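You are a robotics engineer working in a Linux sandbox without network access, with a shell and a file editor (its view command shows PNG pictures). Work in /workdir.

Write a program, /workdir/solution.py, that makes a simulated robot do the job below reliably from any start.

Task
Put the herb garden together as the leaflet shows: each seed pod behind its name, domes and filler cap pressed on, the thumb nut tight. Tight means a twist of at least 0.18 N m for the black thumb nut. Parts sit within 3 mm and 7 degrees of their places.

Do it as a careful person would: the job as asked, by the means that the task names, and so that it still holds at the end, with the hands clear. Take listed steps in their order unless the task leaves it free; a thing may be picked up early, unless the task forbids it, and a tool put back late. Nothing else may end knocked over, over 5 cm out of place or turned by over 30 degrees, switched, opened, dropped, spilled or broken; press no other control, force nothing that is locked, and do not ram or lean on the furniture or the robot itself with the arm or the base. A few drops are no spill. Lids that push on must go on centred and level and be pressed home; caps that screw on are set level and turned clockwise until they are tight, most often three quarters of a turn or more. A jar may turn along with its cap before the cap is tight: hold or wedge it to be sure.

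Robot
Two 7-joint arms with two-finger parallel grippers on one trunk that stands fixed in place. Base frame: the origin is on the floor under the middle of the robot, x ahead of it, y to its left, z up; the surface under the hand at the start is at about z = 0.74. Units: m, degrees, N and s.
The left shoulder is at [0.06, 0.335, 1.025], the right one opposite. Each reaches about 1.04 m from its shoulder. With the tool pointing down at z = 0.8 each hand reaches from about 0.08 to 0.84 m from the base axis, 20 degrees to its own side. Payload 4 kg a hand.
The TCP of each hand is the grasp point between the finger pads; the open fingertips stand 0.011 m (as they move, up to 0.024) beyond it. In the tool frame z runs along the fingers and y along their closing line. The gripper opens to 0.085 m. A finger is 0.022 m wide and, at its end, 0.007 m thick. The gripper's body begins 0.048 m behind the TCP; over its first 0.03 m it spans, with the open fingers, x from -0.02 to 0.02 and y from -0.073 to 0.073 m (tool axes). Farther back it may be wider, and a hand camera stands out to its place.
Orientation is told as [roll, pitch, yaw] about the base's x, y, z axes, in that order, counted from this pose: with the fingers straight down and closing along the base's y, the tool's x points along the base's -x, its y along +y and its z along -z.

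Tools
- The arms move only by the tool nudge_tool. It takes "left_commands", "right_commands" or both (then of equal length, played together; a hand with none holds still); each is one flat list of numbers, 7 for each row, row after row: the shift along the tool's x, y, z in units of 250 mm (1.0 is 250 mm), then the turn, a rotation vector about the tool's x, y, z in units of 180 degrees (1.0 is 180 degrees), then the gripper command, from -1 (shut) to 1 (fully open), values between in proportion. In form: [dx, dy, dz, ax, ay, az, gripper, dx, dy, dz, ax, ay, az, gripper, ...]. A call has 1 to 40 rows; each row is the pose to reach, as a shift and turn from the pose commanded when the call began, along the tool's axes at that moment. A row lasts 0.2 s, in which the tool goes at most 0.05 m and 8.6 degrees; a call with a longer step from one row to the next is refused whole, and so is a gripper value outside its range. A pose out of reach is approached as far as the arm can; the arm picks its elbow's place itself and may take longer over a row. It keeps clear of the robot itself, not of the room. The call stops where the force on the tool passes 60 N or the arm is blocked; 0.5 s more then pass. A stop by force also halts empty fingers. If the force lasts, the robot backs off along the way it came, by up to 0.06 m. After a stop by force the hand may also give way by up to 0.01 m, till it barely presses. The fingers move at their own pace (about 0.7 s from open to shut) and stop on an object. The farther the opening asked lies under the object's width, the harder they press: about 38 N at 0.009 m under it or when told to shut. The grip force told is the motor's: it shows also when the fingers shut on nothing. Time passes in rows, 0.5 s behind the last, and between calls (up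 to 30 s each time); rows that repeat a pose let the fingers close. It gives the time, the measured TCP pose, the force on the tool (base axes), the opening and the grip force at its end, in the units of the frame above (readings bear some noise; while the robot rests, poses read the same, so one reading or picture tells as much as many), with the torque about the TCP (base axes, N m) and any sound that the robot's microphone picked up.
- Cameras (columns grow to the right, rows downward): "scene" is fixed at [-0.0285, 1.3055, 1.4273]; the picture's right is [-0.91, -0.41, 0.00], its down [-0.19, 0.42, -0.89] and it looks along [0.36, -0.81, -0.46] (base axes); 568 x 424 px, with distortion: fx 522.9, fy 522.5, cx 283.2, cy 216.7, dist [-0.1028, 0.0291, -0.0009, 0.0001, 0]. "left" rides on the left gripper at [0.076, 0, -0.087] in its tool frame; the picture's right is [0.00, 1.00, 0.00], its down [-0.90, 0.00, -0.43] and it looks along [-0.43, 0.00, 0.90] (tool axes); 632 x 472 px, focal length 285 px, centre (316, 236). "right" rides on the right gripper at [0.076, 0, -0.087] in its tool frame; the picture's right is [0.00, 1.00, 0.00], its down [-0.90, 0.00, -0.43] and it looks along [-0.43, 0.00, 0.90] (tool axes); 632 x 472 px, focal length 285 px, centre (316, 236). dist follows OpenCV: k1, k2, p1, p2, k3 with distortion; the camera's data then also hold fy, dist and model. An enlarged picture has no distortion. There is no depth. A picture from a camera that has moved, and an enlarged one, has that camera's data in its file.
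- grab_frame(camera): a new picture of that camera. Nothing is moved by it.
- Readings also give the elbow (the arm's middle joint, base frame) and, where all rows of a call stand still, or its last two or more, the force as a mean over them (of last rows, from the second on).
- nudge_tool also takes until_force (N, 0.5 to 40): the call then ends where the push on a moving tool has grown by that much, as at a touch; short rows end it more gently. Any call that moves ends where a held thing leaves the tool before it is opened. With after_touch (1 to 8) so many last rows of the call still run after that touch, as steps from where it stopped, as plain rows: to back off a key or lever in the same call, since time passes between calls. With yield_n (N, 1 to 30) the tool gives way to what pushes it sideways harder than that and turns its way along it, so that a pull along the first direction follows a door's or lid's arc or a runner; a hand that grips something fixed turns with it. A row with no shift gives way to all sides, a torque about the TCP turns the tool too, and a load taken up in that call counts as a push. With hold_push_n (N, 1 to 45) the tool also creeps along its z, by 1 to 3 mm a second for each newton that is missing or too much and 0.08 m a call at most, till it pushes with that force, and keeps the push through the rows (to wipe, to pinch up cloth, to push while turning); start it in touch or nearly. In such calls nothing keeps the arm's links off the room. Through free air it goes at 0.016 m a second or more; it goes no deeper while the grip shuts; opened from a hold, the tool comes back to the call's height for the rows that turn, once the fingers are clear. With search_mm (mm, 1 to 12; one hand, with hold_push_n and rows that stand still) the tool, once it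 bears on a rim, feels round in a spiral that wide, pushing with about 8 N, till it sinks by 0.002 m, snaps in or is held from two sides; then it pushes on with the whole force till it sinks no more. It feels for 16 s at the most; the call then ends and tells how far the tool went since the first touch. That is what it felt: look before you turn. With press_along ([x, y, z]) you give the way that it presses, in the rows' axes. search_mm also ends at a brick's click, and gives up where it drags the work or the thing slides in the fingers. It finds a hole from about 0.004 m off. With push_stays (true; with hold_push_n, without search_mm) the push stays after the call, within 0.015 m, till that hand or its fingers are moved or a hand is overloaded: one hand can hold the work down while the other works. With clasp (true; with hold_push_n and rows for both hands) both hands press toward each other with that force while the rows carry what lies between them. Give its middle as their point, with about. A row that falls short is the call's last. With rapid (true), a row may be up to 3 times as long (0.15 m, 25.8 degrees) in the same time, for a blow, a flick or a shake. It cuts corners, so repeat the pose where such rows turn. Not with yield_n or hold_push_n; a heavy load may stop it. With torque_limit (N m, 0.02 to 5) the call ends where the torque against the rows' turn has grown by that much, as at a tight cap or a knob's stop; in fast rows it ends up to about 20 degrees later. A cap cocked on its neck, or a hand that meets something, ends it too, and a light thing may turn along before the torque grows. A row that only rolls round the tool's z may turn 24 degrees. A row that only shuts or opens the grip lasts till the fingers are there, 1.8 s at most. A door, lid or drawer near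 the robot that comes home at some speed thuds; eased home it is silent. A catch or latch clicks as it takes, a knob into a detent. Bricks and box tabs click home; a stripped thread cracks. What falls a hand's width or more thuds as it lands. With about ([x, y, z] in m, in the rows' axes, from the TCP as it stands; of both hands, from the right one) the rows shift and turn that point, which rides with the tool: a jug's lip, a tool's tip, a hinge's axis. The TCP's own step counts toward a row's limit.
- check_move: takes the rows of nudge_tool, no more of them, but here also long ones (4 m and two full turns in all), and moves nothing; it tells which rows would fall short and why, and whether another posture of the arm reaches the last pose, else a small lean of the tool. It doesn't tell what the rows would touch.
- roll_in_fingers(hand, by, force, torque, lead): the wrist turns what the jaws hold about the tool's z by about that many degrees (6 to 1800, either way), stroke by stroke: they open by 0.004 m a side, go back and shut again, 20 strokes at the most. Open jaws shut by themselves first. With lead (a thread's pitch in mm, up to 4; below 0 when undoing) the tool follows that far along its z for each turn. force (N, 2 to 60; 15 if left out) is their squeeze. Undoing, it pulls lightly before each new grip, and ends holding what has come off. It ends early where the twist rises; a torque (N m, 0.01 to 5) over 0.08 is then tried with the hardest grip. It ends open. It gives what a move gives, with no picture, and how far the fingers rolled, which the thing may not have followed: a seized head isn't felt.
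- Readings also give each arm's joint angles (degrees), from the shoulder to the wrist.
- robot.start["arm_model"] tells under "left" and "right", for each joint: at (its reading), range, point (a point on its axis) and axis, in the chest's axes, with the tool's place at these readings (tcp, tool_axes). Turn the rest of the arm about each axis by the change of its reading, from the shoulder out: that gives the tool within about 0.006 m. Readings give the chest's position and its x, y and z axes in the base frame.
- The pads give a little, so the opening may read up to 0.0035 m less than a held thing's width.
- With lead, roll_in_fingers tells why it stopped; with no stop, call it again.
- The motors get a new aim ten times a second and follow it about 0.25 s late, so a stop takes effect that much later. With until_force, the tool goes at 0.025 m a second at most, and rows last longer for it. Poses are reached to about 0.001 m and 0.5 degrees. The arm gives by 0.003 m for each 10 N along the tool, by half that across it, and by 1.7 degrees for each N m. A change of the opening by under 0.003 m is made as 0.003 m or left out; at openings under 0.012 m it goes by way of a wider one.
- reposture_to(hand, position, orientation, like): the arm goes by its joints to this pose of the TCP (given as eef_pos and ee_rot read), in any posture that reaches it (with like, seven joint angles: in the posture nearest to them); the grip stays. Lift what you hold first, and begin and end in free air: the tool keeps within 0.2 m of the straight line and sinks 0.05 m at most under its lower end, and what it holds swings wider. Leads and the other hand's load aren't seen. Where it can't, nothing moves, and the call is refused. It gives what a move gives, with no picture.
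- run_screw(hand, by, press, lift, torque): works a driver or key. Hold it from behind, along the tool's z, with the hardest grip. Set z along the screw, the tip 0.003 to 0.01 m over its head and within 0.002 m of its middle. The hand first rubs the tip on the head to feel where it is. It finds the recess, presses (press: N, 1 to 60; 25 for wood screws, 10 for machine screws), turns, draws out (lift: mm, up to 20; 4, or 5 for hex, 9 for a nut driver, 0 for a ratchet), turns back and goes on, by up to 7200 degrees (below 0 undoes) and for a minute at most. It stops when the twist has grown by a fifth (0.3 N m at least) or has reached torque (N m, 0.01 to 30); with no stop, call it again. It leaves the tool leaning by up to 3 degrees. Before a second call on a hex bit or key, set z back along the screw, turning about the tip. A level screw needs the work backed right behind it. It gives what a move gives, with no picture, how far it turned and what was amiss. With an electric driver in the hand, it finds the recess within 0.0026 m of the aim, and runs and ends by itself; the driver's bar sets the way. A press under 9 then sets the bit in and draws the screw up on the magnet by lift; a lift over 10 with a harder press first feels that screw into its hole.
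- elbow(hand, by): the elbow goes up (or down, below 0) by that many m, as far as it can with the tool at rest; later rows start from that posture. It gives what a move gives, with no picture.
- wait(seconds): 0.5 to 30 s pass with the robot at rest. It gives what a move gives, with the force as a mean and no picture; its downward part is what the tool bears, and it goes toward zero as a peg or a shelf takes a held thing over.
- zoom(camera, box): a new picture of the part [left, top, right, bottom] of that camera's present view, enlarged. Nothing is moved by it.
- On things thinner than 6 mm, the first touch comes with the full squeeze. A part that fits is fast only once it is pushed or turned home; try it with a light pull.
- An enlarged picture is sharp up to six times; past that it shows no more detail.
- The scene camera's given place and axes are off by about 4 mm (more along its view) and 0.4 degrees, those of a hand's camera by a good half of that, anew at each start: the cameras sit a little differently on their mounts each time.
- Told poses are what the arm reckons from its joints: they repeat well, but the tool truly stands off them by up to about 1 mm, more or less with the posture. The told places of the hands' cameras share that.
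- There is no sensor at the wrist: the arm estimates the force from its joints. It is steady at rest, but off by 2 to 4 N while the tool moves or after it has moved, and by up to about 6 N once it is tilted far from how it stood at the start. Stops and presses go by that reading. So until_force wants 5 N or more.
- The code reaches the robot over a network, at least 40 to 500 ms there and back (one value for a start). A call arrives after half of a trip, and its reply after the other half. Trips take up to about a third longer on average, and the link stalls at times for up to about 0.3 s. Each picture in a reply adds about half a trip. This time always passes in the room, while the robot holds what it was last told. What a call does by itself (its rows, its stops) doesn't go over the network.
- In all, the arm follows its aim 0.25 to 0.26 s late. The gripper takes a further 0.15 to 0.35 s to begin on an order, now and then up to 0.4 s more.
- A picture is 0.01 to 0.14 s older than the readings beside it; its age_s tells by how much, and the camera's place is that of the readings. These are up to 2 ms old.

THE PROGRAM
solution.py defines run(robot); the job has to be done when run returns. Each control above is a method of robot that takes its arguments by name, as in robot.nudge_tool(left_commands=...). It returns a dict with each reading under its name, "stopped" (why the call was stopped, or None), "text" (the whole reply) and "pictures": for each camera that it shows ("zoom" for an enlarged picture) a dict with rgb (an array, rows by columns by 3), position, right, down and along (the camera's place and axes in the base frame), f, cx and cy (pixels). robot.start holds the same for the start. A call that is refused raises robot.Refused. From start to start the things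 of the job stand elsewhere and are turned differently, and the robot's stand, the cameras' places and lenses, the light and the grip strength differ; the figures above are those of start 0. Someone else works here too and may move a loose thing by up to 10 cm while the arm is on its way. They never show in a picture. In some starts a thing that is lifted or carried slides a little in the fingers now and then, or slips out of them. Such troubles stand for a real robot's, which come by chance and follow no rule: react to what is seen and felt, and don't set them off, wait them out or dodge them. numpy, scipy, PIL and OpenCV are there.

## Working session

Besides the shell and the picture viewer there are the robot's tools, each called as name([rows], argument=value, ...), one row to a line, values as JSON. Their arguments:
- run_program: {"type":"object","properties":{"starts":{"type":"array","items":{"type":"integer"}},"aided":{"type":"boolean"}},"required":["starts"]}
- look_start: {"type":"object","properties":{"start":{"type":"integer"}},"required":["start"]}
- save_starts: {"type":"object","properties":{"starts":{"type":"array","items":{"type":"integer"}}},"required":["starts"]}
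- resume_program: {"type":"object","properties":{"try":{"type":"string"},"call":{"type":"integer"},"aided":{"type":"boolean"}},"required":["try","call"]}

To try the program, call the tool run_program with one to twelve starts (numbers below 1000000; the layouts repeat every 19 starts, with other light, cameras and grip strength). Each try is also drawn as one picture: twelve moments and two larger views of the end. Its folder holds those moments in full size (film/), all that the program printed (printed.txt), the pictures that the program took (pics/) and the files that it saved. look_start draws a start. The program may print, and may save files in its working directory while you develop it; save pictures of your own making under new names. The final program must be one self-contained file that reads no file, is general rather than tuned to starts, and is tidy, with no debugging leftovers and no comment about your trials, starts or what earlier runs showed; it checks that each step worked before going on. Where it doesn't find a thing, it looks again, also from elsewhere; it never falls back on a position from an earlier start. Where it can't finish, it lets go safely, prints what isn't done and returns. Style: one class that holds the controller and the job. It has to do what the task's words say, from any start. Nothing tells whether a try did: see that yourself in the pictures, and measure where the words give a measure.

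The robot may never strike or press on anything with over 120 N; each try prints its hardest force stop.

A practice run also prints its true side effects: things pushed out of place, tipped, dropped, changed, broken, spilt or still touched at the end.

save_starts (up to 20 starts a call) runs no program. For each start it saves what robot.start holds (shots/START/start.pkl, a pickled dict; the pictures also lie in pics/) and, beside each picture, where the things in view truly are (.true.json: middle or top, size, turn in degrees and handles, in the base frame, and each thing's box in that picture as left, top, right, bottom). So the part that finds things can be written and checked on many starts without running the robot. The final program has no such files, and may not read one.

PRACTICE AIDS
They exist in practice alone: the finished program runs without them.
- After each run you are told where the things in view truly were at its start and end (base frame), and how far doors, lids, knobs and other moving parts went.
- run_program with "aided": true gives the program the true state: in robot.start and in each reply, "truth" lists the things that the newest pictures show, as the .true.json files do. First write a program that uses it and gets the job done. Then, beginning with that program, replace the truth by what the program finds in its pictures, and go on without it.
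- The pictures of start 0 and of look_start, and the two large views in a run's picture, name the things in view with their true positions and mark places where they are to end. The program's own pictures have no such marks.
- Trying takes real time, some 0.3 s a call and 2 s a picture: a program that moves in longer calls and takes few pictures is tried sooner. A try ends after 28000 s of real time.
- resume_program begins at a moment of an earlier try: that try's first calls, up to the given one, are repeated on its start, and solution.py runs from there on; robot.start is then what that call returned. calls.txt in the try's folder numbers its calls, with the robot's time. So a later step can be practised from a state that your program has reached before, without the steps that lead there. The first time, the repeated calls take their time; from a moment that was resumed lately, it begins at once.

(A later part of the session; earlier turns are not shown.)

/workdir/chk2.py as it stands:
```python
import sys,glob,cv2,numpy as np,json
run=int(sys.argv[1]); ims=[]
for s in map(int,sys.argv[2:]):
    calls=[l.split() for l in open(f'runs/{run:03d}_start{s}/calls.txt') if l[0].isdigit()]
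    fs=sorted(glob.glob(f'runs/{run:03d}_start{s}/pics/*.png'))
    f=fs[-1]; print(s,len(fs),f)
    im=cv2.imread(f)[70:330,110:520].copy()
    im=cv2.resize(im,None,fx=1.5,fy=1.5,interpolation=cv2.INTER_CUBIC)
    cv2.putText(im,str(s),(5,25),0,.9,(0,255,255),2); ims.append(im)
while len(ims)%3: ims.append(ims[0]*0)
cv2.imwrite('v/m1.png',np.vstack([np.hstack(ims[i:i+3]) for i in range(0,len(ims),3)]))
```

View /workdir/v/m1.png

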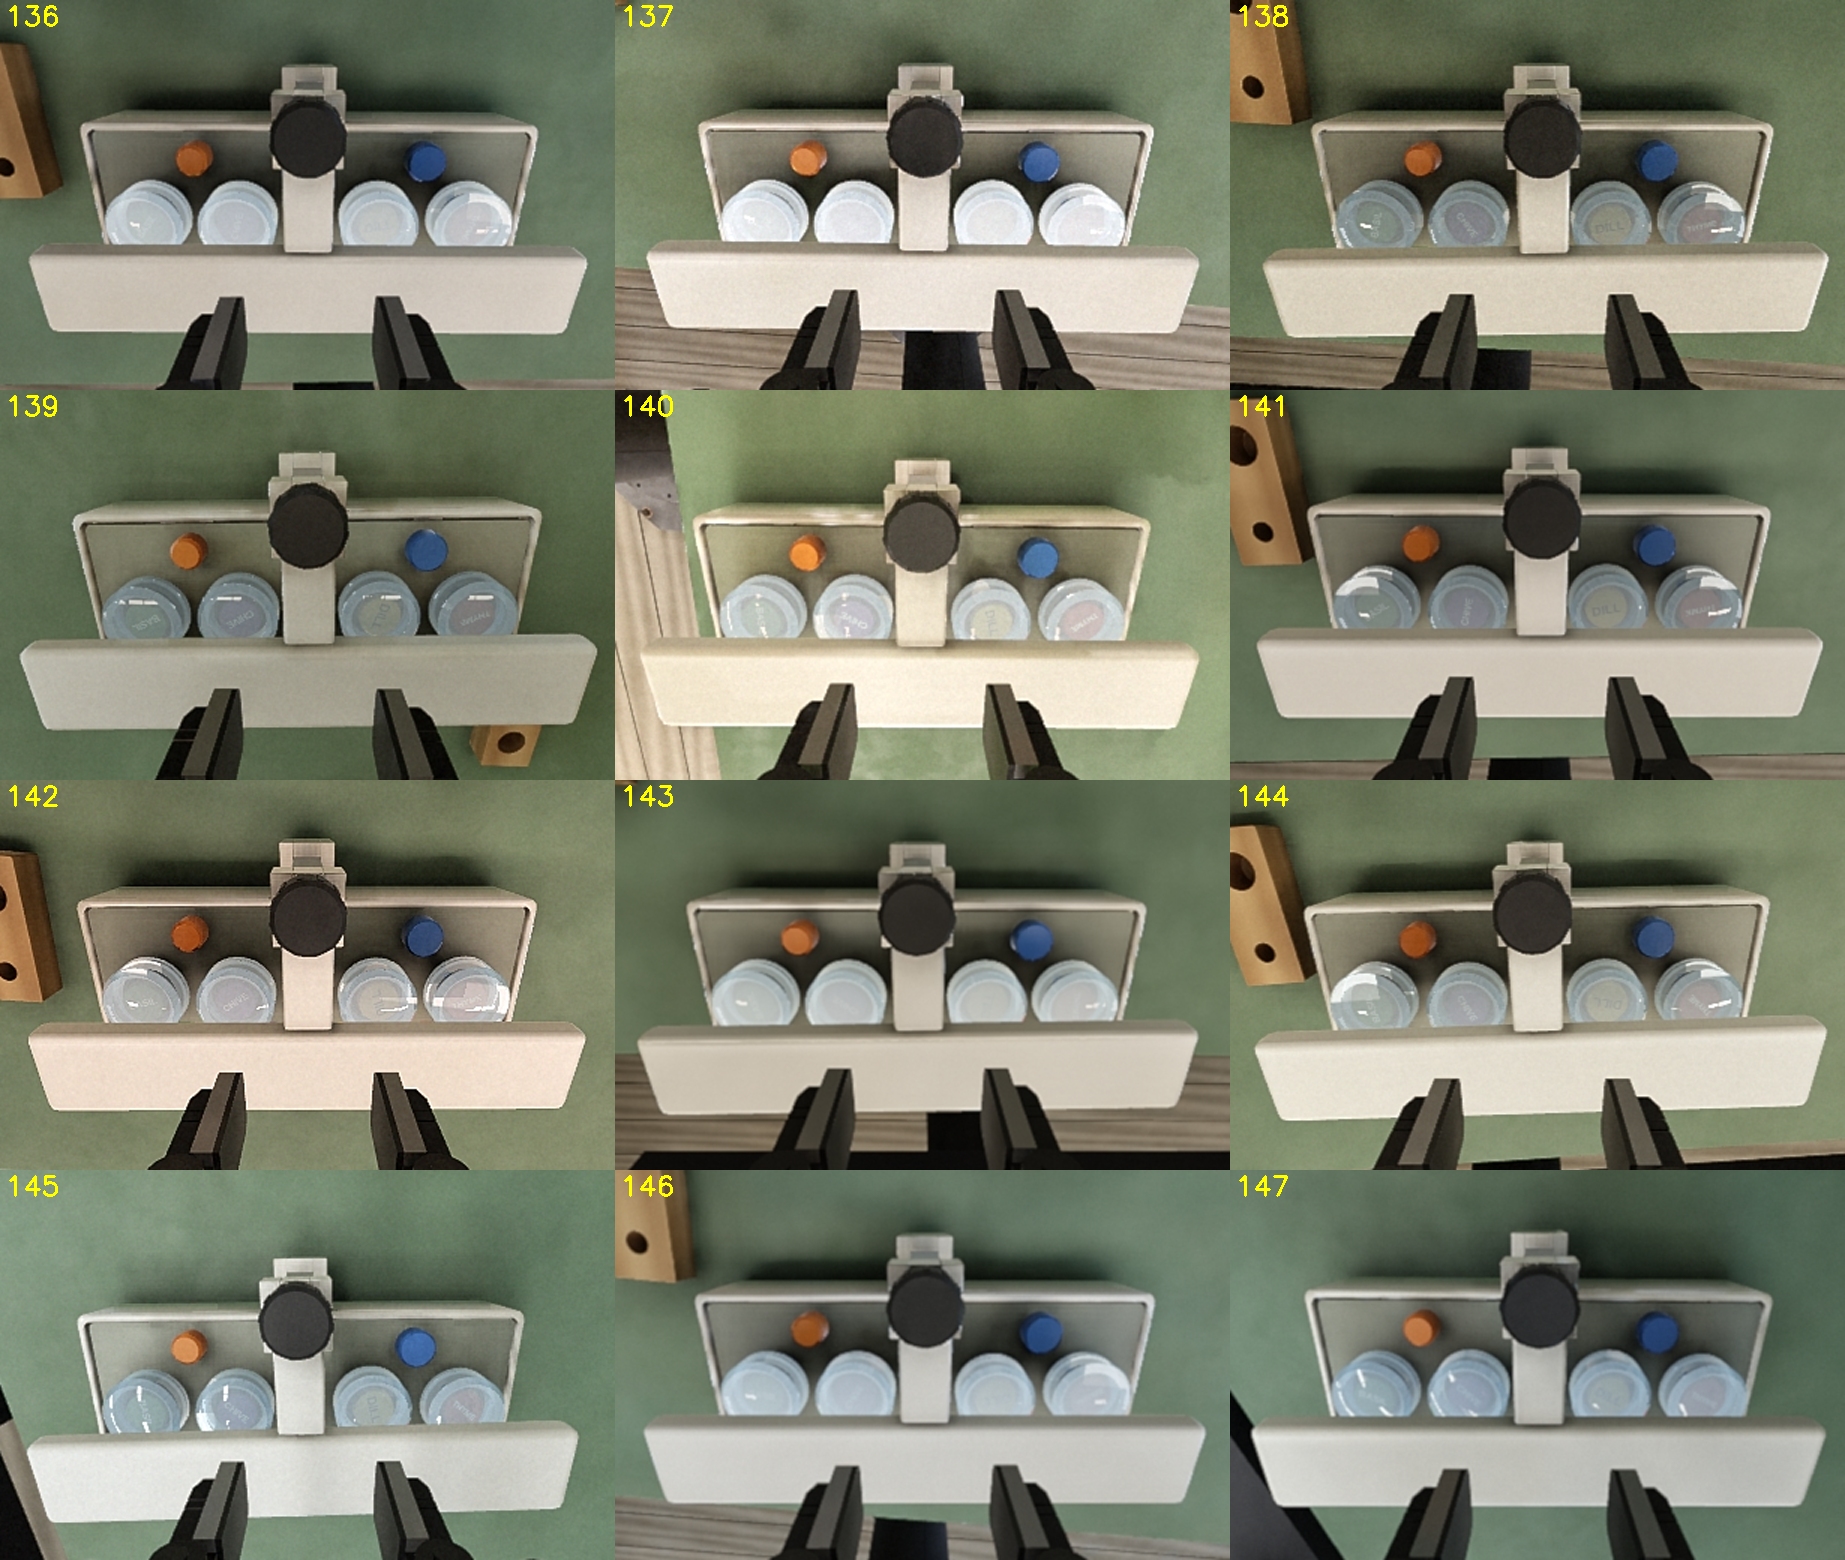

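View /workdir/runs/059_start139/film.png

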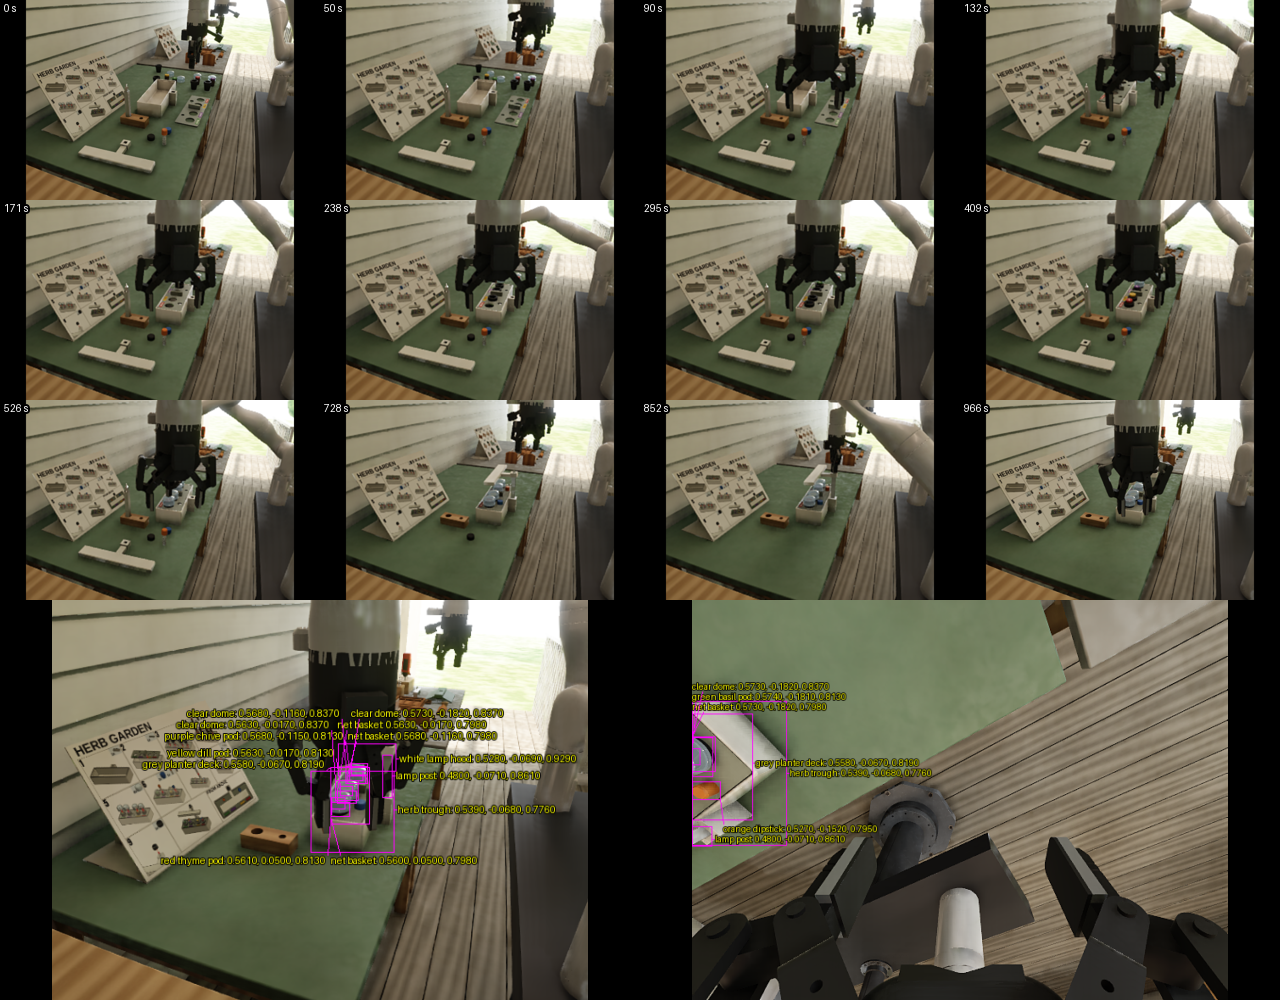

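run_program(starts=[148,149,150,151,152,153,154,213577,405216,538904,761333,982045], aided=false)

```text
start 148: the program ran to its end; ended at 808 s after 408 calls; force stops 0; side effects: none; picture: runs/060_start148/film.png
truly, at the start (base frame, m): herb trough middle [0.61, -0.018, 0.776], turned -91.0 degrees; grey planter deck middle [0.421, -0.061, 0.755], turned -88.0 degrees; net basket middle [0.423, -0.295, 0.768], turned -72.0 degrees; green basil pod middle [0.568, -0.334, 0.767], turned -80.0 degrees; net basket middle [0.532, -0.539, 0.768], turned 32.0 degrees; purple chive pod middle [0.518, -0.297, 0.767], turned -97.0 degrees; net basket middle [0.644, -0.277, 0.768], turned -170.0 degrees; yellow dill pod middle [0.668, -0.383, 0.767], turned 25.0 degrees; net basket middle [0.833, -0.347, 0.768], turned -141.0 degrees; red thyme pod middle [0.575, -0.265, 0.767], turned -82.0 degrees; orange dipstick middle [0.722, 0.047, 0.775], turned 13.0 degrees; lamp post middle [0.67, 0.195, 0.836], turned -90.0 degrees; white lamp hood middle [0.512, 0.362, 0.75], turned -176.0 degrees; clear dome middle [0.407, -0.44, 0.758], turned -83.0 degrees; clear dome middle [0.517, -0.414, 0.758], turned -87.0 degrees; clear dome middle [0.593, -0.443, 0.758], turned -81.0 degrees
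truly, at the end (base frame, m): herb trough middle [0.57, -0.056, 0.776], turned -91.0 degrees; grey planter deck middle [0.552, -0.055, 0.819], turned -91.0 degrees; net basket middle [0.546, 0.062, 0.798], turned -44.0 degrees; green basil pod middle [0.547, 0.062, 0.813], turned -36.0 degrees; net basket middle [0.544, -0.005, 0.798], turned 87.0 degrees; purple chive pod middle [0.543, -0.005, 0.813], turned -74.0 degrees; net basket middle [0.543, -0.104, 0.798], turned 144.0 degrees; yellow dill pod middle [0.543, -0.104, 0.813], turned 54.0 degrees; net basket middle [0.542, -0.17, 0.798], turned -66.0 degrees; red thyme pod middle [0.541, -0.17, 0.813], turned -65.0 degrees; orange dipstick middle [0.589, 0.028, 0.795], turned 162.0 degrees; lamp post middle [0.629, -0.056, 0.861], turned -91.0 degrees; white lamp hood middle [0.581, -0.056, 0.929], turned -91.0 degrees; clear dome middle [0.546, 0.062, 0.837], turned -31.0 degrees; clear dome middle [0.544, -0.005, 0.837], turned -31.0 degrees; clear dome middle [0.543, -0.104, 0.837], turned -44.0 degrees
The herb garden is put together.

start 149: the program ran to its end; ended at 707 s after 403 calls; force stops 0; side effects: none; picture: runs/060_start149/film.png
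truly, at the start (base frame, m): herb trough middle [0.694, 0.051, 0.776], turned -176.0 degrees; grey planter deck middle [0.44, 0.015, 0.755], turned -85.0 degrees; net basket middle [0.569, -0.123, 0.768], turned 137.0 degrees; green basil pod middle [0.642, -0.209, 0.767], turned -104.0 degrees; net basket middle [0.528, -0.205, 0.768], turned -105.0 degrees; purple chive pod middle [0.454, -0.293, 0.767], turned -92.0 degrees; net basket middle [0.401, -0.196, 0.768], turned 17.0 degrees; yellow dill pod middle [0.698, -0.176, 0.767], turned -95.0 degrees; net basket middle [0.73, -0.092, 0.768], turned 165.0 degrees; red thyme pod middle [0.506, -0.272, 0.767], turned -104.0 degrees; orange dipstick middle [0.365, 0.354, 0.775], turned -92.0 degrees; lamp post middle [0.67, 0.295, 0.836], turned -90.0 degrees; white lamp hood middle [0.577, 0.499, 0.75], turned -34.0 degrees; clear dome middle [0.481, -0.456, 0.758], turned 92.0 degrees; clear dome middle [0.446, -0.364, 0.758], turned -104.0 degrees; clear dome middle [0.532, -0.345, 0.758], turned -102.0 degrees
truly, at the end (base frame, m): herb trough middle [0.513, 0.003, 0.776], turned -175.0 degrees; grey planter deck middle [0.512, 0.021, 0.819], turned -175.0 degrees; net basket middle [0.463, 0.025, 0.798], turned 156.0 degrees; green basil pod middle [0.627, 0.041, 0.813], turned -80.0 degrees; net basket middle [0.562, 0.035, 0.798], turned -144.0 degrees; purple chive pod middle [0.563, 0.035, 0.813], turned -72.0 degrees; net basket middle [0.627, 0.04, 0.798], turned 51.0 degrees; yellow dill pod middle [0.463, 0.025, 0.813], turned -75.0 degrees; net basket middle [0.397, 0.019, 0.798], turned -156.0 degrees; red thyme pod middle [0.397, 0.02, 0.813], turned -56.0 degrees; orange dipstick middle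 [0.599, -0.007, 0.795], turned -132.0 degrees; lamp post middle [0.518, -0.055, 0.861], turned -85.0 degrees; white lamp hood middle [0.515, -0.008, 0.929], turned -176.0 degrees; clear dome middle [0.562, 0.035, 0.837], turned 142.0 degrees; clear dome middle [0.627, 0.04, 0.837], turned -70.0 degrees; clear dome middle [0.463, 0.025, 0.837], turned -55.0 degrees
The herb garden is put together.

start 150: the program ran to its end; ended at 716 s after 393 calls; force stops 0; side effects: none; picture: runs/060_start150/film.png
truly, at the start (base frame, m): herb trough middle [0.595, 0.0, 0.776], turned 90.0 degrees; grey planter deck middle [0.368, -0.005, 0.755], turned -92.0 degrees; net basket middle [0.362, -0.241, 0.768], turned 101.0 degrees; green basil pod middle [0.459, -0.253, 0.767], turned -95.0 degrees; net basket middle [0.534, -0.242, 0.768], turned -20.0 degrees; purple chive pod middle [0.384, -0.326, 0.767], turned -64.0 degrees; net basket middle [0.771, -0.171, 0.768], turned -149.0 degrees; yellow dill pod middle [0.682, -0.296, 0.767], turned -99.0 degrees; net basket middle [0.742, -0.438, 0.768], turned -91.0 degrees; red thyme pod middle [0.438, -0.337, 0.767], turned 22.0 degrees; orange dipstick middle [0.418, 0.201, 0.775], turned 119.0 degrees; lamp post middle [0.62, 0.245, 0.836], turned -90.0 degrees; white lamp hood middle [0.508, 0.421, 0.75], turned 44.0 degrees; clear dome middle [0.361, -0.401, 0.758], turned 24.0 degrees; clear dome middle [0.509, -0.337, 0.758], turned -94.0 degrees; clear dome middle [0.603, -0.322, 0.758], turned -100.0 degrees
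truly, at the end (base frame, m): herb trough middle [0.562, -0.022, 0.776], turned 92.0 degrees; grey planter deck middle [0.582, -0.022, 0.819], turned 92.0 degrees; net basket middle [0.594, -0.137, 0.798], turned 102.0 degrees; green basil pod middle [0.594, -0.137, 0.813], turned -79.0 degrees; net basket middle [0.592, -0.072, 0.798], turned 10.0 degrees; purple chive pod middle [0.592, -0.073, 0.813], turned 0.0 degrees; net basket middle [0.587, 0.094, 0.798], turned -104.0 degrees; yellow dill pod middle [0.589, 0.028, 0.813], turned -69.0 degrees; net basket middle [0.589, 0.029, 0.798], turned -43.0 degrees; red thyme pod middle [0.587, 0.094, 0.813], turned 74.0 degrees; orange dipstick middle [0.548, -0.105, 0.795], turned 91.0 degrees; lamp post middle [0.504, -0.024, 0.861], turned -88.0 degrees; white lamp hood middle [0.551, -0.023, 0.929], turned 91.0 degrees; clear dome middle [0.594, -0.137, 0.837], turned 71.0 degrees; clear dome middle [0.592, -0.072, 0.837], turned -47.0 degrees; clear dome middle [0.589, 0.029, 0.837], turned -69.0 degrees
The herb garden is put together.

start 151: the program ran to its end; ended at 739 s after 384 calls; force stops 0; side effects: none; picture: runs/060_start151/film.png
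truly, at the start (base frame, m): herb trough middle [0.678, -0.027, 0.776], turned 7.0 degrees; grey planter deck middle [0.422, -0.021, 0.755], turned 92.0 degrees; net basket middle [0.394, -0.507, 0.768], turned -56.0 degrees; green basil pod middle [0.665, -0.219, 0.767], turned -177.0 degrees; net basket middle [0.491, -0.251, 0.768], turned 74.0 degrees; purple chive pod middle [0.39, -0.264, 0.767], turned -74.0 degrees; net basket middle [0.593, -0.203, 0.768], turned 168.0 degrees; yellow dill pod middle [0.811, -0.188, 0.767], turned -66.0 degrees; net basket middle [0.72, -0.509, 0.768], turned 55.0 degrees; red thyme pod middle [0.569, -0.318, 0.767], turned -96.0 degrees; orange dipstick middle [0.583, 0.119, 0.775], turned 64.0 degrees; lamp post middle [0.67, 0.245, 0.836], turned -90.0 degrees; white lamp hood middle [0.625, 0.446, 0.75], turned 13.0 degrees; clear dome middle [0.4, -0.347, 0.758], turned -82.0 degrees; clear dome middle [0.473, -0.464, 0.758], turned -99.0 degrees; clear dome middle [0.592, -0.458, 0.758], turned -58.0 degrees
truly, at the end (base frame, m): herb trough middle [0.55, -0.039, 0.776], turned 7.0 degrees; grey planter deck middle [0.553, -0.056, 0.819], turned 7.0 degrees; net basket middle [0.439, -0.079, 0.798], turned 10.0 degrees; green basil pod middle [0.439, -0.079, 0.813], turned -155.0 degrees; net basket middle [0.504, -0.069, 0.798], turned 80.0 degrees; purple chive pod middle [0.503, -0.068, 0.813], turned -54.0 degrees; net basket middle [0.603, -0.058, 0.798], turned -172.0 degrees; yellow dill pod middle [0.604, -0.057, 0.813], turned -61.0 degrees; net basket middle [0.669, -0.051, 0.798], turned 91.0 degrees; red thyme pod middle [0.67, -0.052, 0.813], turned -74.0 degrees; orange dipstick middle [0.466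, -0.03, 0.795], turned 10.0 degrees; lamp post middle [0.543, 0.02, 0.861], turned -83.0 degrees; white lamp hood middle [0.548, -0.028, 0.929], turned 6.0 degrees; clear dome middle [0.439, -0.079, 0.837], turned -46.0 degrees; clear dome middle [0.504, -0.069, 0.837], turned -49.0 degrees; clear dome middle [0.603, -0.058, 0.837], turned -23.0 degrees
The herb garden is put together.

start 152: the program ran to its end; ended at 834 s after 388 calls; force stops 0; side effects: none; picture: runs/060_start152/film.png
truly, at the start (base frame, m): herb trough middle [0.508, 0.116, 0.776], turned -90.0 degrees; grey planter deck middle [0.336, 0.11, 0.755], turned -93.0 degrees; net basket middle [0.421, -0.404, 0.768], turned 58.0 degrees; green basil pod middle [0.598, -0.109, 0.767], turned -70.0 degrees; net basket middle [0.51, -0.161, 0.768], turned 64.0 degrees; purple chive pod middle [0.283, -0.244, 0.767], turned -117.0 degrees; net basket middle [0.679, -0.051, 0.768], turned -68.0 degrees; yellow dill pod middle [0.672, -0.137, 0.767], turned -124.0 degrees; net basket middle [0.335, -0.111, 0.768], turned -69.0 degrees; red thyme pod middle [0.324, -0.18, 0.767], turned -107.0 degrees; orange dipstick middle [0.628, 0.187, 0.775], turned -150.0 degrees; lamp post middle [0.57, 0.345, 0.836], turned -90.0 degrees; white lamp hood middle [0.517, 0.524, 0.75], turned -32.0 degrees; clear dome middle [0.403, -0.23, 0.758], turned -85.0 degrees; clear dome middle [0.396, -0.306, 0.758], turned -92.0 degrees; clear dome middle [0.477, -0.302, 0.758], turned -89.0 degrees
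truly, at the end (base frame, m): herb trough middle [0.494, 0.092, 0.776], turned -91.0 degrees; grey planter deck middle [0.476, 0.092, 0.819], turned -91.0 degrees; net basket middle [0.47, 0.143, 0.798], turned 125.0 degrees; green basil pod middle [0.471, 0.209, 0.813], turned -41.0 degrees; net basket middle [0.467, 0.041, 0.798], turned 114.0 degrees; purple chive pod middle [0.47, 0.143, 0.813], turned -78.0 degrees; net basket middle [0.465, -0.023, 0.798], turned -54.0 degrees; yellow dill pod middle [0.466, 0.042, 0.813], turned -75.0 degrees; net basket middle [0.471, 0.209, 0.798], turned -25.0 degrees; red thyme pod middle [0.465, -0.023, 0.813], turned -91.0 degrees; orange dipstick middle [0.515, 0.174, 0.795], turned -167.0 degrees; lamp post middle [0.552, 0.09, 0.861], turned -91.0 degrees; white lamp hood middle [0.505, 0.091, 0.929], turned -91.0 degrees; clear dome middle [0.47, 0.143, 0.837], turned -55.0 degrees; clear dome middle [0.471, 0.209, 0.837], turned -48.0 degrees; clear dome middle [0.467, 0.041, 0.837], turned -44.0 degrees
The herb garden is put together.

start 153: the program ran to its end; ended at 685 s after 403 calls; force stops 0; side effects: none; picture: runs/060_start153/film.png
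truly, at the start (base frame, m): herb trough middle [0.679, 0.087, 0.776], turned 101.0 degrees; grey planter deck middle [0.443, 0.103, 0.755], turned -79.0 degrees; net basket middle [0.407, -0.395, 0.768], turned -133.0 degrees; green basil pod middle [0.501, -0.119, 0.767], turned -121.0 degrees; net basket middle [0.581, -0.168, 0.768], turned 86.0 degrees; purple chive pod middle [0.54, -0.234, 0.767], turned -106.0 degrees; net basket middle [0.387, -0.13, 0.768], turned -160.0 degrees; yellow dill pod middle [0.605, -0.244, 0.767], turned -117.0 degrees; net basket middle [0.769, -0.181, 0.768], turned 32.0 degrees; red thyme pod middle [0.454, -0.214, 0.767], turned 149.0 degrees; orange dipstick middle [0.38, 0.358, 0.775], turned 119.0 degrees; lamp post middle [0.67, 0.345, 0.836], turned -90.0 degrees; white lamp hood middle [0.623, 0.526, 0.75], turned -8.0 degrees; clear dome middle [0.41, -0.303, 0.758], turned -90.0 degrees; clear dome middle [0.497, -0.344, 0.758], turned -140.0 degrees; clear dome middle [0.593, -0.318, 0.758], turned -103.0 degrees
truly, at the end (base frame, m): herb trough middle [0.564, 0.052, 0.776], turned 101.0 degrees; grey planter deck middle [0.583, 0.055, 0.819], turned 101.0 degrees; net basket middle [0.6, 0.008, 0.798], turned -93.0 degrees; green basil pod middle [0.611, -0.057, 0.813], turned -124.0 degrees; net basket middle [0.581, 0.106, 0.798], turned 97.0 degrees; purple chive pod middle [0.6, 0.009, 0.813], turned -20.0 degrees; net basket middle [0.612, -0.057, 0.798], turned -133.0 degrees; yellow dill pod middle [0.58, 0.106, 0.813], turned -91.0 degrees; net basket middle [0.568, 0.17, 0.798], turned 73.0 degrees; red thyme pod middle [0.568, 0.169, 0.813], turned -170.0 degrees; orange dipstick middle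 [0.563, -0.033, 0.795], turned 41.0 degrees; lamp post middle [0.507, 0.041, 0.861], turned -169.0 degrees; white lamp hood middle [0.554, 0.05, 0.929], turned 101.0 degrees; clear dome middle [0.612, -0.057, 0.837], turned -63.0 degrees; clear dome middle [0.6, 0.008, 0.837], turned -95.0 degrees; clear dome middle [0.581, 0.106, 0.837], turned -62.0 degrees
The herb garden is put together.

start 154: the program ran to its end; ended at 876 s after 515 calls; force stops 0; side effects: none; picture: runs/060_start154/film.png
truly, at the start (base frame, m): herb trough middle [0.714, -0.075, 0.776], turned 167.0 degrees; grey planter deck middle [0.452, -0.009, 0.755], turned -91.0 degrees; net basket middle [0.617, -0.264, 0.768], turned -113.0 degrees; green basil pod middle [0.607, -0.388, 0.767], turned 23.0 degrees; net basket middle [0.721, -0.277, 0.768], turned -160.0 degrees; purple chive pod middle [0.413, -0.375, 0.767], turned -106.0 degrees; net basket middle [0.797, -0.312, 0.768], turned -11.0 degrees; yellow dill pod middle [0.747, -0.374, 0.767], turned -81.0 degrees; net basket middle [0.401, -0.289, 0.768], turned -74.0 degrees; red thyme pod middle [0.529, -0.28, 0.767], turned 136.0 degrees; orange dipstick middle [0.714, 0.093, 0.775], turned -123.0 degrees; lamp post middle [0.67, 0.195, 0.836], turned -90.0 degrees; white lamp hood middle [0.566, 0.359, 0.75], turned -156.0 degrees; clear dome middle [0.41, -0.464, 0.758], turned -56.0 degrees; clear dome middle [0.503, -0.474, 0.758], turned -123.0 degrees; clear dome middle [0.535, -0.368, 0.758], turned -72.0 degrees
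truly, at the end (base frame, m): herb trough middle [0.533, -0.028, 0.776], turned 168.0 degrees; grey planter deck middle [0.537, -0.01, 0.819], turned 167.0 degrees; net basket middle [0.588, -0.013, 0.798], turned -80.0 degrees; green basil pod middle [0.653, -0.027, 0.813], turned 55.0 degrees; net basket middle [0.489, 0.007, 0.798], turned -115.0 degrees; purple chive pod middle [0.589, -0.013, 0.813], turned -70.0 degrees; net basket middle [0.424, 0.022, 0.798], turned -14.0 degrees; yellow dill pod middle [0.489, 0.008, 0.813], turned -37.0 degrees; net basket middle [0.653, -0.027, 0.798], turned -58.0 degrees; red thyme pod middle [0.423, 0.022, 0.813], turned 167.0 degrees; orange dipstick middle [0.61, -0.063, 0.795], turned -106.0 degrees; lamp post middle [0.521, -0.085, 0.861], turned -102.0 degrees; white lamp hood middle [0.531, -0.039, 0.929], turned 167.0 degrees; clear dome middle [0.653, -0.027, 0.837], turned -11.0 degrees; clear dome middle [0.588, -0.013, 0.837], turned 164.0 degrees; clear dome middle [0.489, 0.007, 0.837], turned -21.0 degrees
Trying again, as the deck slipped out of the fingers.
Trying again, as the dome slipped out of the fingers.
Trying again, as the hood is no longer where it was.
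The herb garden is put together.

start 213577: the program ran to its end; ended at 810 s after 386 calls; force stops 0; side effects: none; picture: runs/060_start213577/film.png
truly, at the start (base frame, m): herb trough middle [0.595, 0.0, 0.776], turned 90.0 degrees; grey planter deck middle [0.368, -0.005, 0.755], turned -92.0 degrees; net basket middle [0.362, -0.241, 0.768], turned 101.0 degrees; green basil pod middle [0.459, -0.253, 0.767], turned -95.0 degrees; net basket middle [0.534, -0.242, 0.768], turned -20.0 degrees; purple chive pod middle [0.384, -0.326, 0.767], turned -64.0 degrees; net basket middle [0.771, -0.171, 0.768], turned -149.0 degrees; yellow dill pod middle [0.682, -0.296, 0.767], turned -99.0 degrees; net basket middle [0.742, -0.438, 0.768], turned -91.0 degrees; red thyme pod middle [0.438, -0.337, 0.767], turned 22.0 degrees; orange dipstick middle [0.418, 0.201, 0.775], turned 119.0 degrees; lamp post middle [0.62, 0.245, 0.836], turned -90.0 degrees; white lamp hood middle [0.508, 0.421, 0.75], turned 44.0 degrees; clear dome middle [0.361, -0.401, 0.758], turned 24.0 degrees; clear dome middle [0.509, -0.337, 0.758], turned -94.0 degrees; clear dome middle [0.603, -0.322, 0.758], turned -100.0 degrees
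truly, at the end (base frame, m): herb trough middle [0.57, -0.019, 0.776], turned 90.0 degrees; grey planter deck middle [0.59, -0.02, 0.819], turned 90.0 degrees; net basket middle [0.597, -0.135, 0.798], turned 100.0 degrees; green basil pod middle [0.597, -0.134, 0.813], turned -81.0 degrees; net basket middle [0.597, -0.069, 0.798], turned 11.0 degrees; purple chive pod middle [0.598, -0.069, 0.813], turned 12.0 degrees; net basket middle [0.599, 0.097, 0.798], turned -104.0 degrees; yellow dill pod middle [0.597, 0.032, 0.813], turned -67.0 degrees; net basket middle [0.598, 0.031, 0.798], turned -46.0 degrees; red thyme pod middle [0.599, 0.097, 0.813], turned 67.0 degrees; orange dipstick middle [0.553, -0.102, 0.795], turned 89.0 degrees; lamp post middle [0.511, -0.019, 0.861], turned -90.0 degrees; white lamp hood middle [0.559, -0.019, 0.929], turned 90.0 degrees; clear dome middle [0.597, -0.135, 0.837], turned 50.0 degrees; clear dome middle [0.597, -0.069, 0.837], turned -64.0 degrees; clear dome middle [0.598, 0.031, 0.837], turned -69.0 degrees
The herb garden is put together.

start 405216: the program ran to its end; ended at 786 s after 391 calls; force stops 0; side effects: none; picture: runs/060_start405216/film.png
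truly, at the start (base frame, m): herb trough middle [0.563, 0.045, 0.776], turned -90.0 degrees; grey planter deck middle [0.394, 0.053, 0.755], turned -84.0 degrees; net basket middle [0.414, -0.497, 0.768], turned 133.0 degrees; green basil pod middle [0.488, -0.174, 0.767], turned -73.0 degrees; net basket middle [0.783, 0.015, 0.768], turned 66.0 degrees; purple chive pod middle [0.339, -0.206, 0.767], turned -31.0 degrees; net basket middle [0.769, -0.368, 0.768], turned 70.0 degrees; yellow dill pod middle [0.706, -0.251, 0.767], turned -107.0 degrees; net basket middle [0.607, -0.2, 0.768], turned -134.0 degrees; red thyme pod middle [0.47, -0.283, 0.767], turned 131.0 degrees; orange dipstick middle [0.623, 0.239, 0.775], turned -139.0 degrees; lamp post middle [0.62, 0.295, 0.836], turned -90.0 degrees; white lamp hood middle [0.502, 0.483, 0.75], turned 143.0 degrees; clear dome middle [0.359, -0.314, 0.758], turned -65.0 degrees; clear dome middle [0.455, -0.368, 0.758], turned 50.0 degrees; clear dome middle [0.546, -0.373, 0.758], turned -101.0 degrees
truly, at the end (base frame, m): herb trough middle [0.564, 0.035, 0.776], turned -90.0 degrees; grey planter deck middle [0.545, 0.035, 0.819], turned -90.0 degrees; net basket middle [0.537, 0.152, 0.798], turned -150.0 degrees; green basil pod middle [0.536, 0.152, 0.813], turned -43.0 degrees; net basket middle [0.536, -0.081, 0.798], turned 93.0 degrees; purple chive pod middle [0.536, 0.087, 0.813], turned -12.0 degrees; net basket middle [0.538, -0.015, 0.798], turned 115.0 degrees; yellow dill pod middle [0.538, -0.015, 0.813], turned -77.0 degrees; net basket middle [0.536, 0.086, 0.798], turned -102.0 degrees; red thyme pod middle [0.535, -0.082, 0.813], turned 139.0 degrees; orange dipstick middle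 [0.581, 0.118, 0.795], turned -94.0 degrees; lamp post middle [0.622, 0.034, 0.861], turned -90.0 degrees; white lamp hood middle [0.575, 0.034, 0.929], turned -90.0 degrees; clear dome middle [0.537, 0.152, 0.837], turned 7.0 degrees; clear dome middle [0.536, 0.086, 0.837], turned 97.0 degrees; clear dome middle [0.538, -0.015, 0.837], turned -57.0 degrees
The herb garden is put together.

start 538904: the program ran to its end; ended at 780 s after 425 calls; force stops 0; side effects: none; picture: runs/060_start538904/film.png
truly, at the start (base frame, m): herb trough middle [0.711, -0.078, 0.776], turned 4.0 degrees; grey planter deck middle [0.463, 0.027, 0.755], turned -91.0 degrees; net basket middle [0.456, -0.234, 0.768], turned 153.0 degrees; green basil pod middle [0.557, -0.348, 0.767], turned -123.0 degrees; net basket middle [0.452, -0.489, 0.768], turned -7.0 degrees; purple chive pod middle [0.418, -0.307, 0.767], turned 138.0 degrees; net basket middle [0.586, -0.243, 0.768], turned 112.0 degrees; yellow dill pod middle [0.656, -0.233, 0.767], turned -116.0 degrees; net basket middle [0.757, -0.403, 0.768], turned -104.0 degrees; red thyme pod middle [0.488, -0.347, 0.767], turned -154.0 degrees; orange dipstick middle [0.609, 0.205, 0.775], turned 157.0 degrees; lamp post middle [0.67, 0.245, 0.836], turned -90.0 degrees; white lamp hood middle [0.516, 0.464, 0.75], turned 16.0 degrees; clear dome middle [0.391, -0.405, 0.758], turned -79.0 degrees; clear dome middle [0.507, -0.415, 0.758], turned -84.0 degrees; clear dome middle [0.597, -0.435, 0.758], turned -77.0 degrees
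truly, at the end (base frame, m): herb trough middle [0.553, -0.062, 0.776], turned 4.0 degrees; grey planter deck middle [0.555, -0.08, 0.819], turned 4.0 degrees; net basket middle [0.506, -0.092, 0.798], turned 157.0 degrees; green basil pod middle [0.44, -0.096, 0.813], turned -89.0 degrees; net basket middle [0.44, -0.096, 0.798], turned 42.0 degrees; purple chive pod middle [0.506, -0.093, 0.813], turned 158.0 degrees; net basket middle [0.606, -0.085, 0.798], turned 114.0 degrees; yellow dill pod middle [0.607, -0.085, 0.813], turned -98.0 degrees; net basket middle [0.672, -0.081, 0.798], turned -65.0 degrees; red thyme pod middle [0.671, -0.081, 0.813], turned -132.0 degrees; orange dipstick middle [0.469, -0.049, 0.795], turned 86.0 degrees; lamp post middle [0.549, -0.004, 0.861], turned -86.0 degrees; white lamp hood middle [0.552, -0.051, 0.929], turned 4.0 degrees; clear dome middle [0.44, -0.096, 0.837], turned -32.0 degrees; clear dome middle [0.506, -0.092, 0.837], turned -51.0 degrees; clear dome middle [0.606, -0.085, 0.837], turned -44.0 degrees
Trying again, as the deck slipped out of the fingers.
The herb garden is put together.

start 761333: the program ran to its end; ended at 758 s after 394 calls; force stops 0; side effects: none; picture: runs/060_start761333/film.png
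truly, at the start (base frame, m): herb trough middle [0.564, 0.045, 0.776], turned -90.0 degrees; grey planter deck middle [0.394, 0.053, 0.755], turned -84.0 degrees; net basket middle [0.414, -0.497, 0.768], turned 133.0 degrees; green basil pod middle [0.488, -0.174, 0.767], turned -73.0 degrees; net basket middle [0.783, 0.015, 0.768], turned 66.0 degrees; purple chive pod middle [0.338, -0.206, 0.767], turned -31.0 degrees; net basket middle [0.769, -0.368, 0.768], turned 70.0 degrees; yellow dill pod middle [0.706, -0.252, 0.767], turned -107.0 degrees; net basket middle [0.607, -0.2, 0.768], turned -134.0 degrees; red thyme pod middle [0.47, -0.283, 0.767], turned 131.0 degrees; orange dipstick middle [0.623, 0.239, 0.775], turned -139.0 degrees; lamp post middle [0.62, 0.295, 0.836], turned -90.0 degrees; white lamp hood middle [0.502, 0.483, 0.75], turned 143.0 degrees; clear dome middle [0.359, -0.314, 0.758], turned -65.0 degrees; clear dome middle [0.455, -0.368, 0.758], turned 50.0 degrees; clear dome middle [0.546, -0.374, 0.758], turned -101.0 degrees
truly, at the end (base frame, m): herb trough middle [0.554, 0.044, 0.776], turned -91.0 degrees; grey planter deck middle [0.537, 0.045, 0.819], turned -91.0 degrees; net basket middle [0.53, 0.162, 0.798], turned -152.0 degrees; green basil pod middle [0.529, 0.161, 0.813], turned -46.0 degrees; net basket middle [0.526, -0.071, 0.798], turned 91.0 degrees; purple chive pod middle [0.529, 0.094, 0.813], turned -15.0 degrees; net basket middle [0.528, -0.006, 0.798], turned 103.0 degrees; yellow dill pod middle [0.529, -0.005, 0.813], turned -79.0 degrees; net basket middle [0.529, 0.095, 0.798], turned -104.0 degrees; red thyme pod middle [0.525, -0.071, 0.813], turned 155.0 degrees; orange dipstick middle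 [0.574, 0.127, 0.795], turned -95.0 degrees; lamp post middle [0.613, 0.044, 0.861], turned -91.0 degrees; white lamp hood middle [0.565, 0.045, 0.929], turned -91.0 degrees; clear dome middle [0.53, 0.162, 0.837], turned 22.0 degrees; clear dome middle [0.529, 0.095, 0.837], turned 95.0 degrees; clear dome middle [0.528, -0.006, 0.837], turned -58.0 degrees
The herb garden is put together.

start 982045: the program ran to its end; ended at 761 s after 378 calls; force stops 0; side effects: none; picture: runs/060_start982045/film.png
truly, at the start (base frame, m): herb trough middle [0.506, -0.083, 0.776], turned -93.0 degrees; grey planter deck middle [0.332, -0.072, 0.755], turned -92.0 degrees; net basket middle [0.316, -0.345, 0.768], turned 28.0 degrees; green basil pod middle [0.401, -0.375, 0.767], turned -67.0 degrees; net basket middle [0.47, -0.307, 0.768], turned -123.0 degrees; purple chive pod middle [0.383, -0.311, 0.767], turned 164.0 degrees; net basket middle [0.688, -0.092, 0.768], turned -62.0 degrees; yellow dill pod middle [0.711, -0.404, 0.767], turned 33.0 degrees; net basket middle [0.691, -0.253, 0.768], turned 105.0 degrees; red thyme pod middle [0.306, -0.41, 0.767], turned 8.0 degrees; orange dipstick middle [0.447, 0.228, 0.775], turned -19.0 degrees; lamp post middle [0.57, 0.145, 0.836], turned -90.0 degrees; white lamp hood middle [0.368, 0.373, 0.75], turned 9.0 degrees; clear dome middle [0.349, -0.577, 0.758], turned -92.0 degrees; clear dome middle [0.385, -0.446, 0.758], turned 4.0 degrees; clear dome middle [0.487, -0.498, 0.758], turned -90.0 degrees
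truly, at the end (base frame, m): herb trough middle [0.497, -0.084, 0.776], turned -93.0 degrees; grey planter deck middle [0.477, -0.082, 0.819], turned -93.0 degrees; net basket middle [0.477, 0.035, 0.798], turned 69.0 degrees; green basil pod middle [0.477, 0.036, 0.813], turned -26.0 degrees; net basket middle [0.473, -0.03, 0.798], turned -80.0 degrees; purple chive pod middle [0.473, -0.029, 0.813], turned -152.0 degrees; net basket middle [0.465, -0.131, 0.798], turned -55.0 degrees; yellow dill pod middle [0.465, -0.131, 0.813], turned 70.0 degrees; net basket middle [0.463, -0.197, 0.798], turned 122.0 degrees; red thyme pod middle [0.462, -0.197, 0.813], turned 50.0 degrees; orange dipstick middle [0.519, 0.0, 0.795], turned 22.0 degrees; lamp post middle [0.555, -0.087, 0.861], turned -93.0 degrees; white lamp hood middle [0.507, -0.084, 0.929], turned -93.0 degrees; clear dome middle [0.477, 0.035, 0.837], turned -5.0 degrees; clear dome middle [0.473, -0.03, 0.837], turned 61.0 degrees; clear dome middle [0.465, -0.131, 0.837], turned -52.0 degrees
The herb garden is put together.
```

```bash
cd /workdir; cmp solution.py sol_059.py && echo "solution unchanged"; cmp solution.py runs/060_start148/solution.py && echo "same as run 060"; python chk2.py 60 148 149 150 151 152 153 154 213577 405216 538904 761333 982045; for d in runs/059_* runs/060_*; do echo "$d: $(grep -v '^The herb garden is put together' $d/printed.txt | tr '\n' ' ')"; done; ls runs/060_start154; ls runs/060_start154/film | head -30
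```

```text
solution unchanged
same as run 060
148 96 runs/060_start148/pics/457_right.png
149 96 runs/060_start149/pics/447_left.png
150 95 runs/060_start150/pics/440_left.png
151 95 runs/060_start151/pics/433_left.png
152 95 runs/060_start152/pics/435_right.png
153 97 runs/060_start153/pics/451_left.png
154 137 runs/060_start154/pics/566_left.png
213577 95 runs/060_start213577/pics/435_left.png
405216 95 runs/060_start405216/pics/440_left.png
538904 105 runs/060_start538904/pics/474_left.png
761333 98 runs/060_start761333/pics/440_left.png
982045 95 runs/060_start982045/pics/424_right.png
runs/059_start136: 
runs/059_start137: 
runs/059_start138: 
runs/059_start139: Trying again, as the nut slipped out of the fingers. 
runs/059_start140: 
runs/059_start141: 
runs/059_start142: 
runs/059_start143: 
runs/059_start144: 
runs/059_start145: 
runs/059_start146: 
runs/059_start147: 
runs/060_start148: 
runs/060_start149: 
runs/060_start150: 
runs/060_start151: 
runs/060_start152: 
runs/060_start153: 
runs/060_start154: Trying again, as the deck slipped out of the fingers. Trying again, as the dome slipped out of the fingers. Trying again, as the hood is no longer where it was. 
runs/060_start213577: 
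runs/060_start405216: 
runs/060_start538904: Trying again, as the deck slipped out of the fingers. 
runs/060_start761333: 
runs/060_start982045: 
calls.txt
film
film.png
pics
printed.txt
solution.py
00_0s.png
01_47s.png
02_75s.png
03_114s.png
04_164s.png
05_209s.png
06_291s.png
07_361s.png
08_500s.png
09_686s.png
10_763s.png
11_876s.png
```

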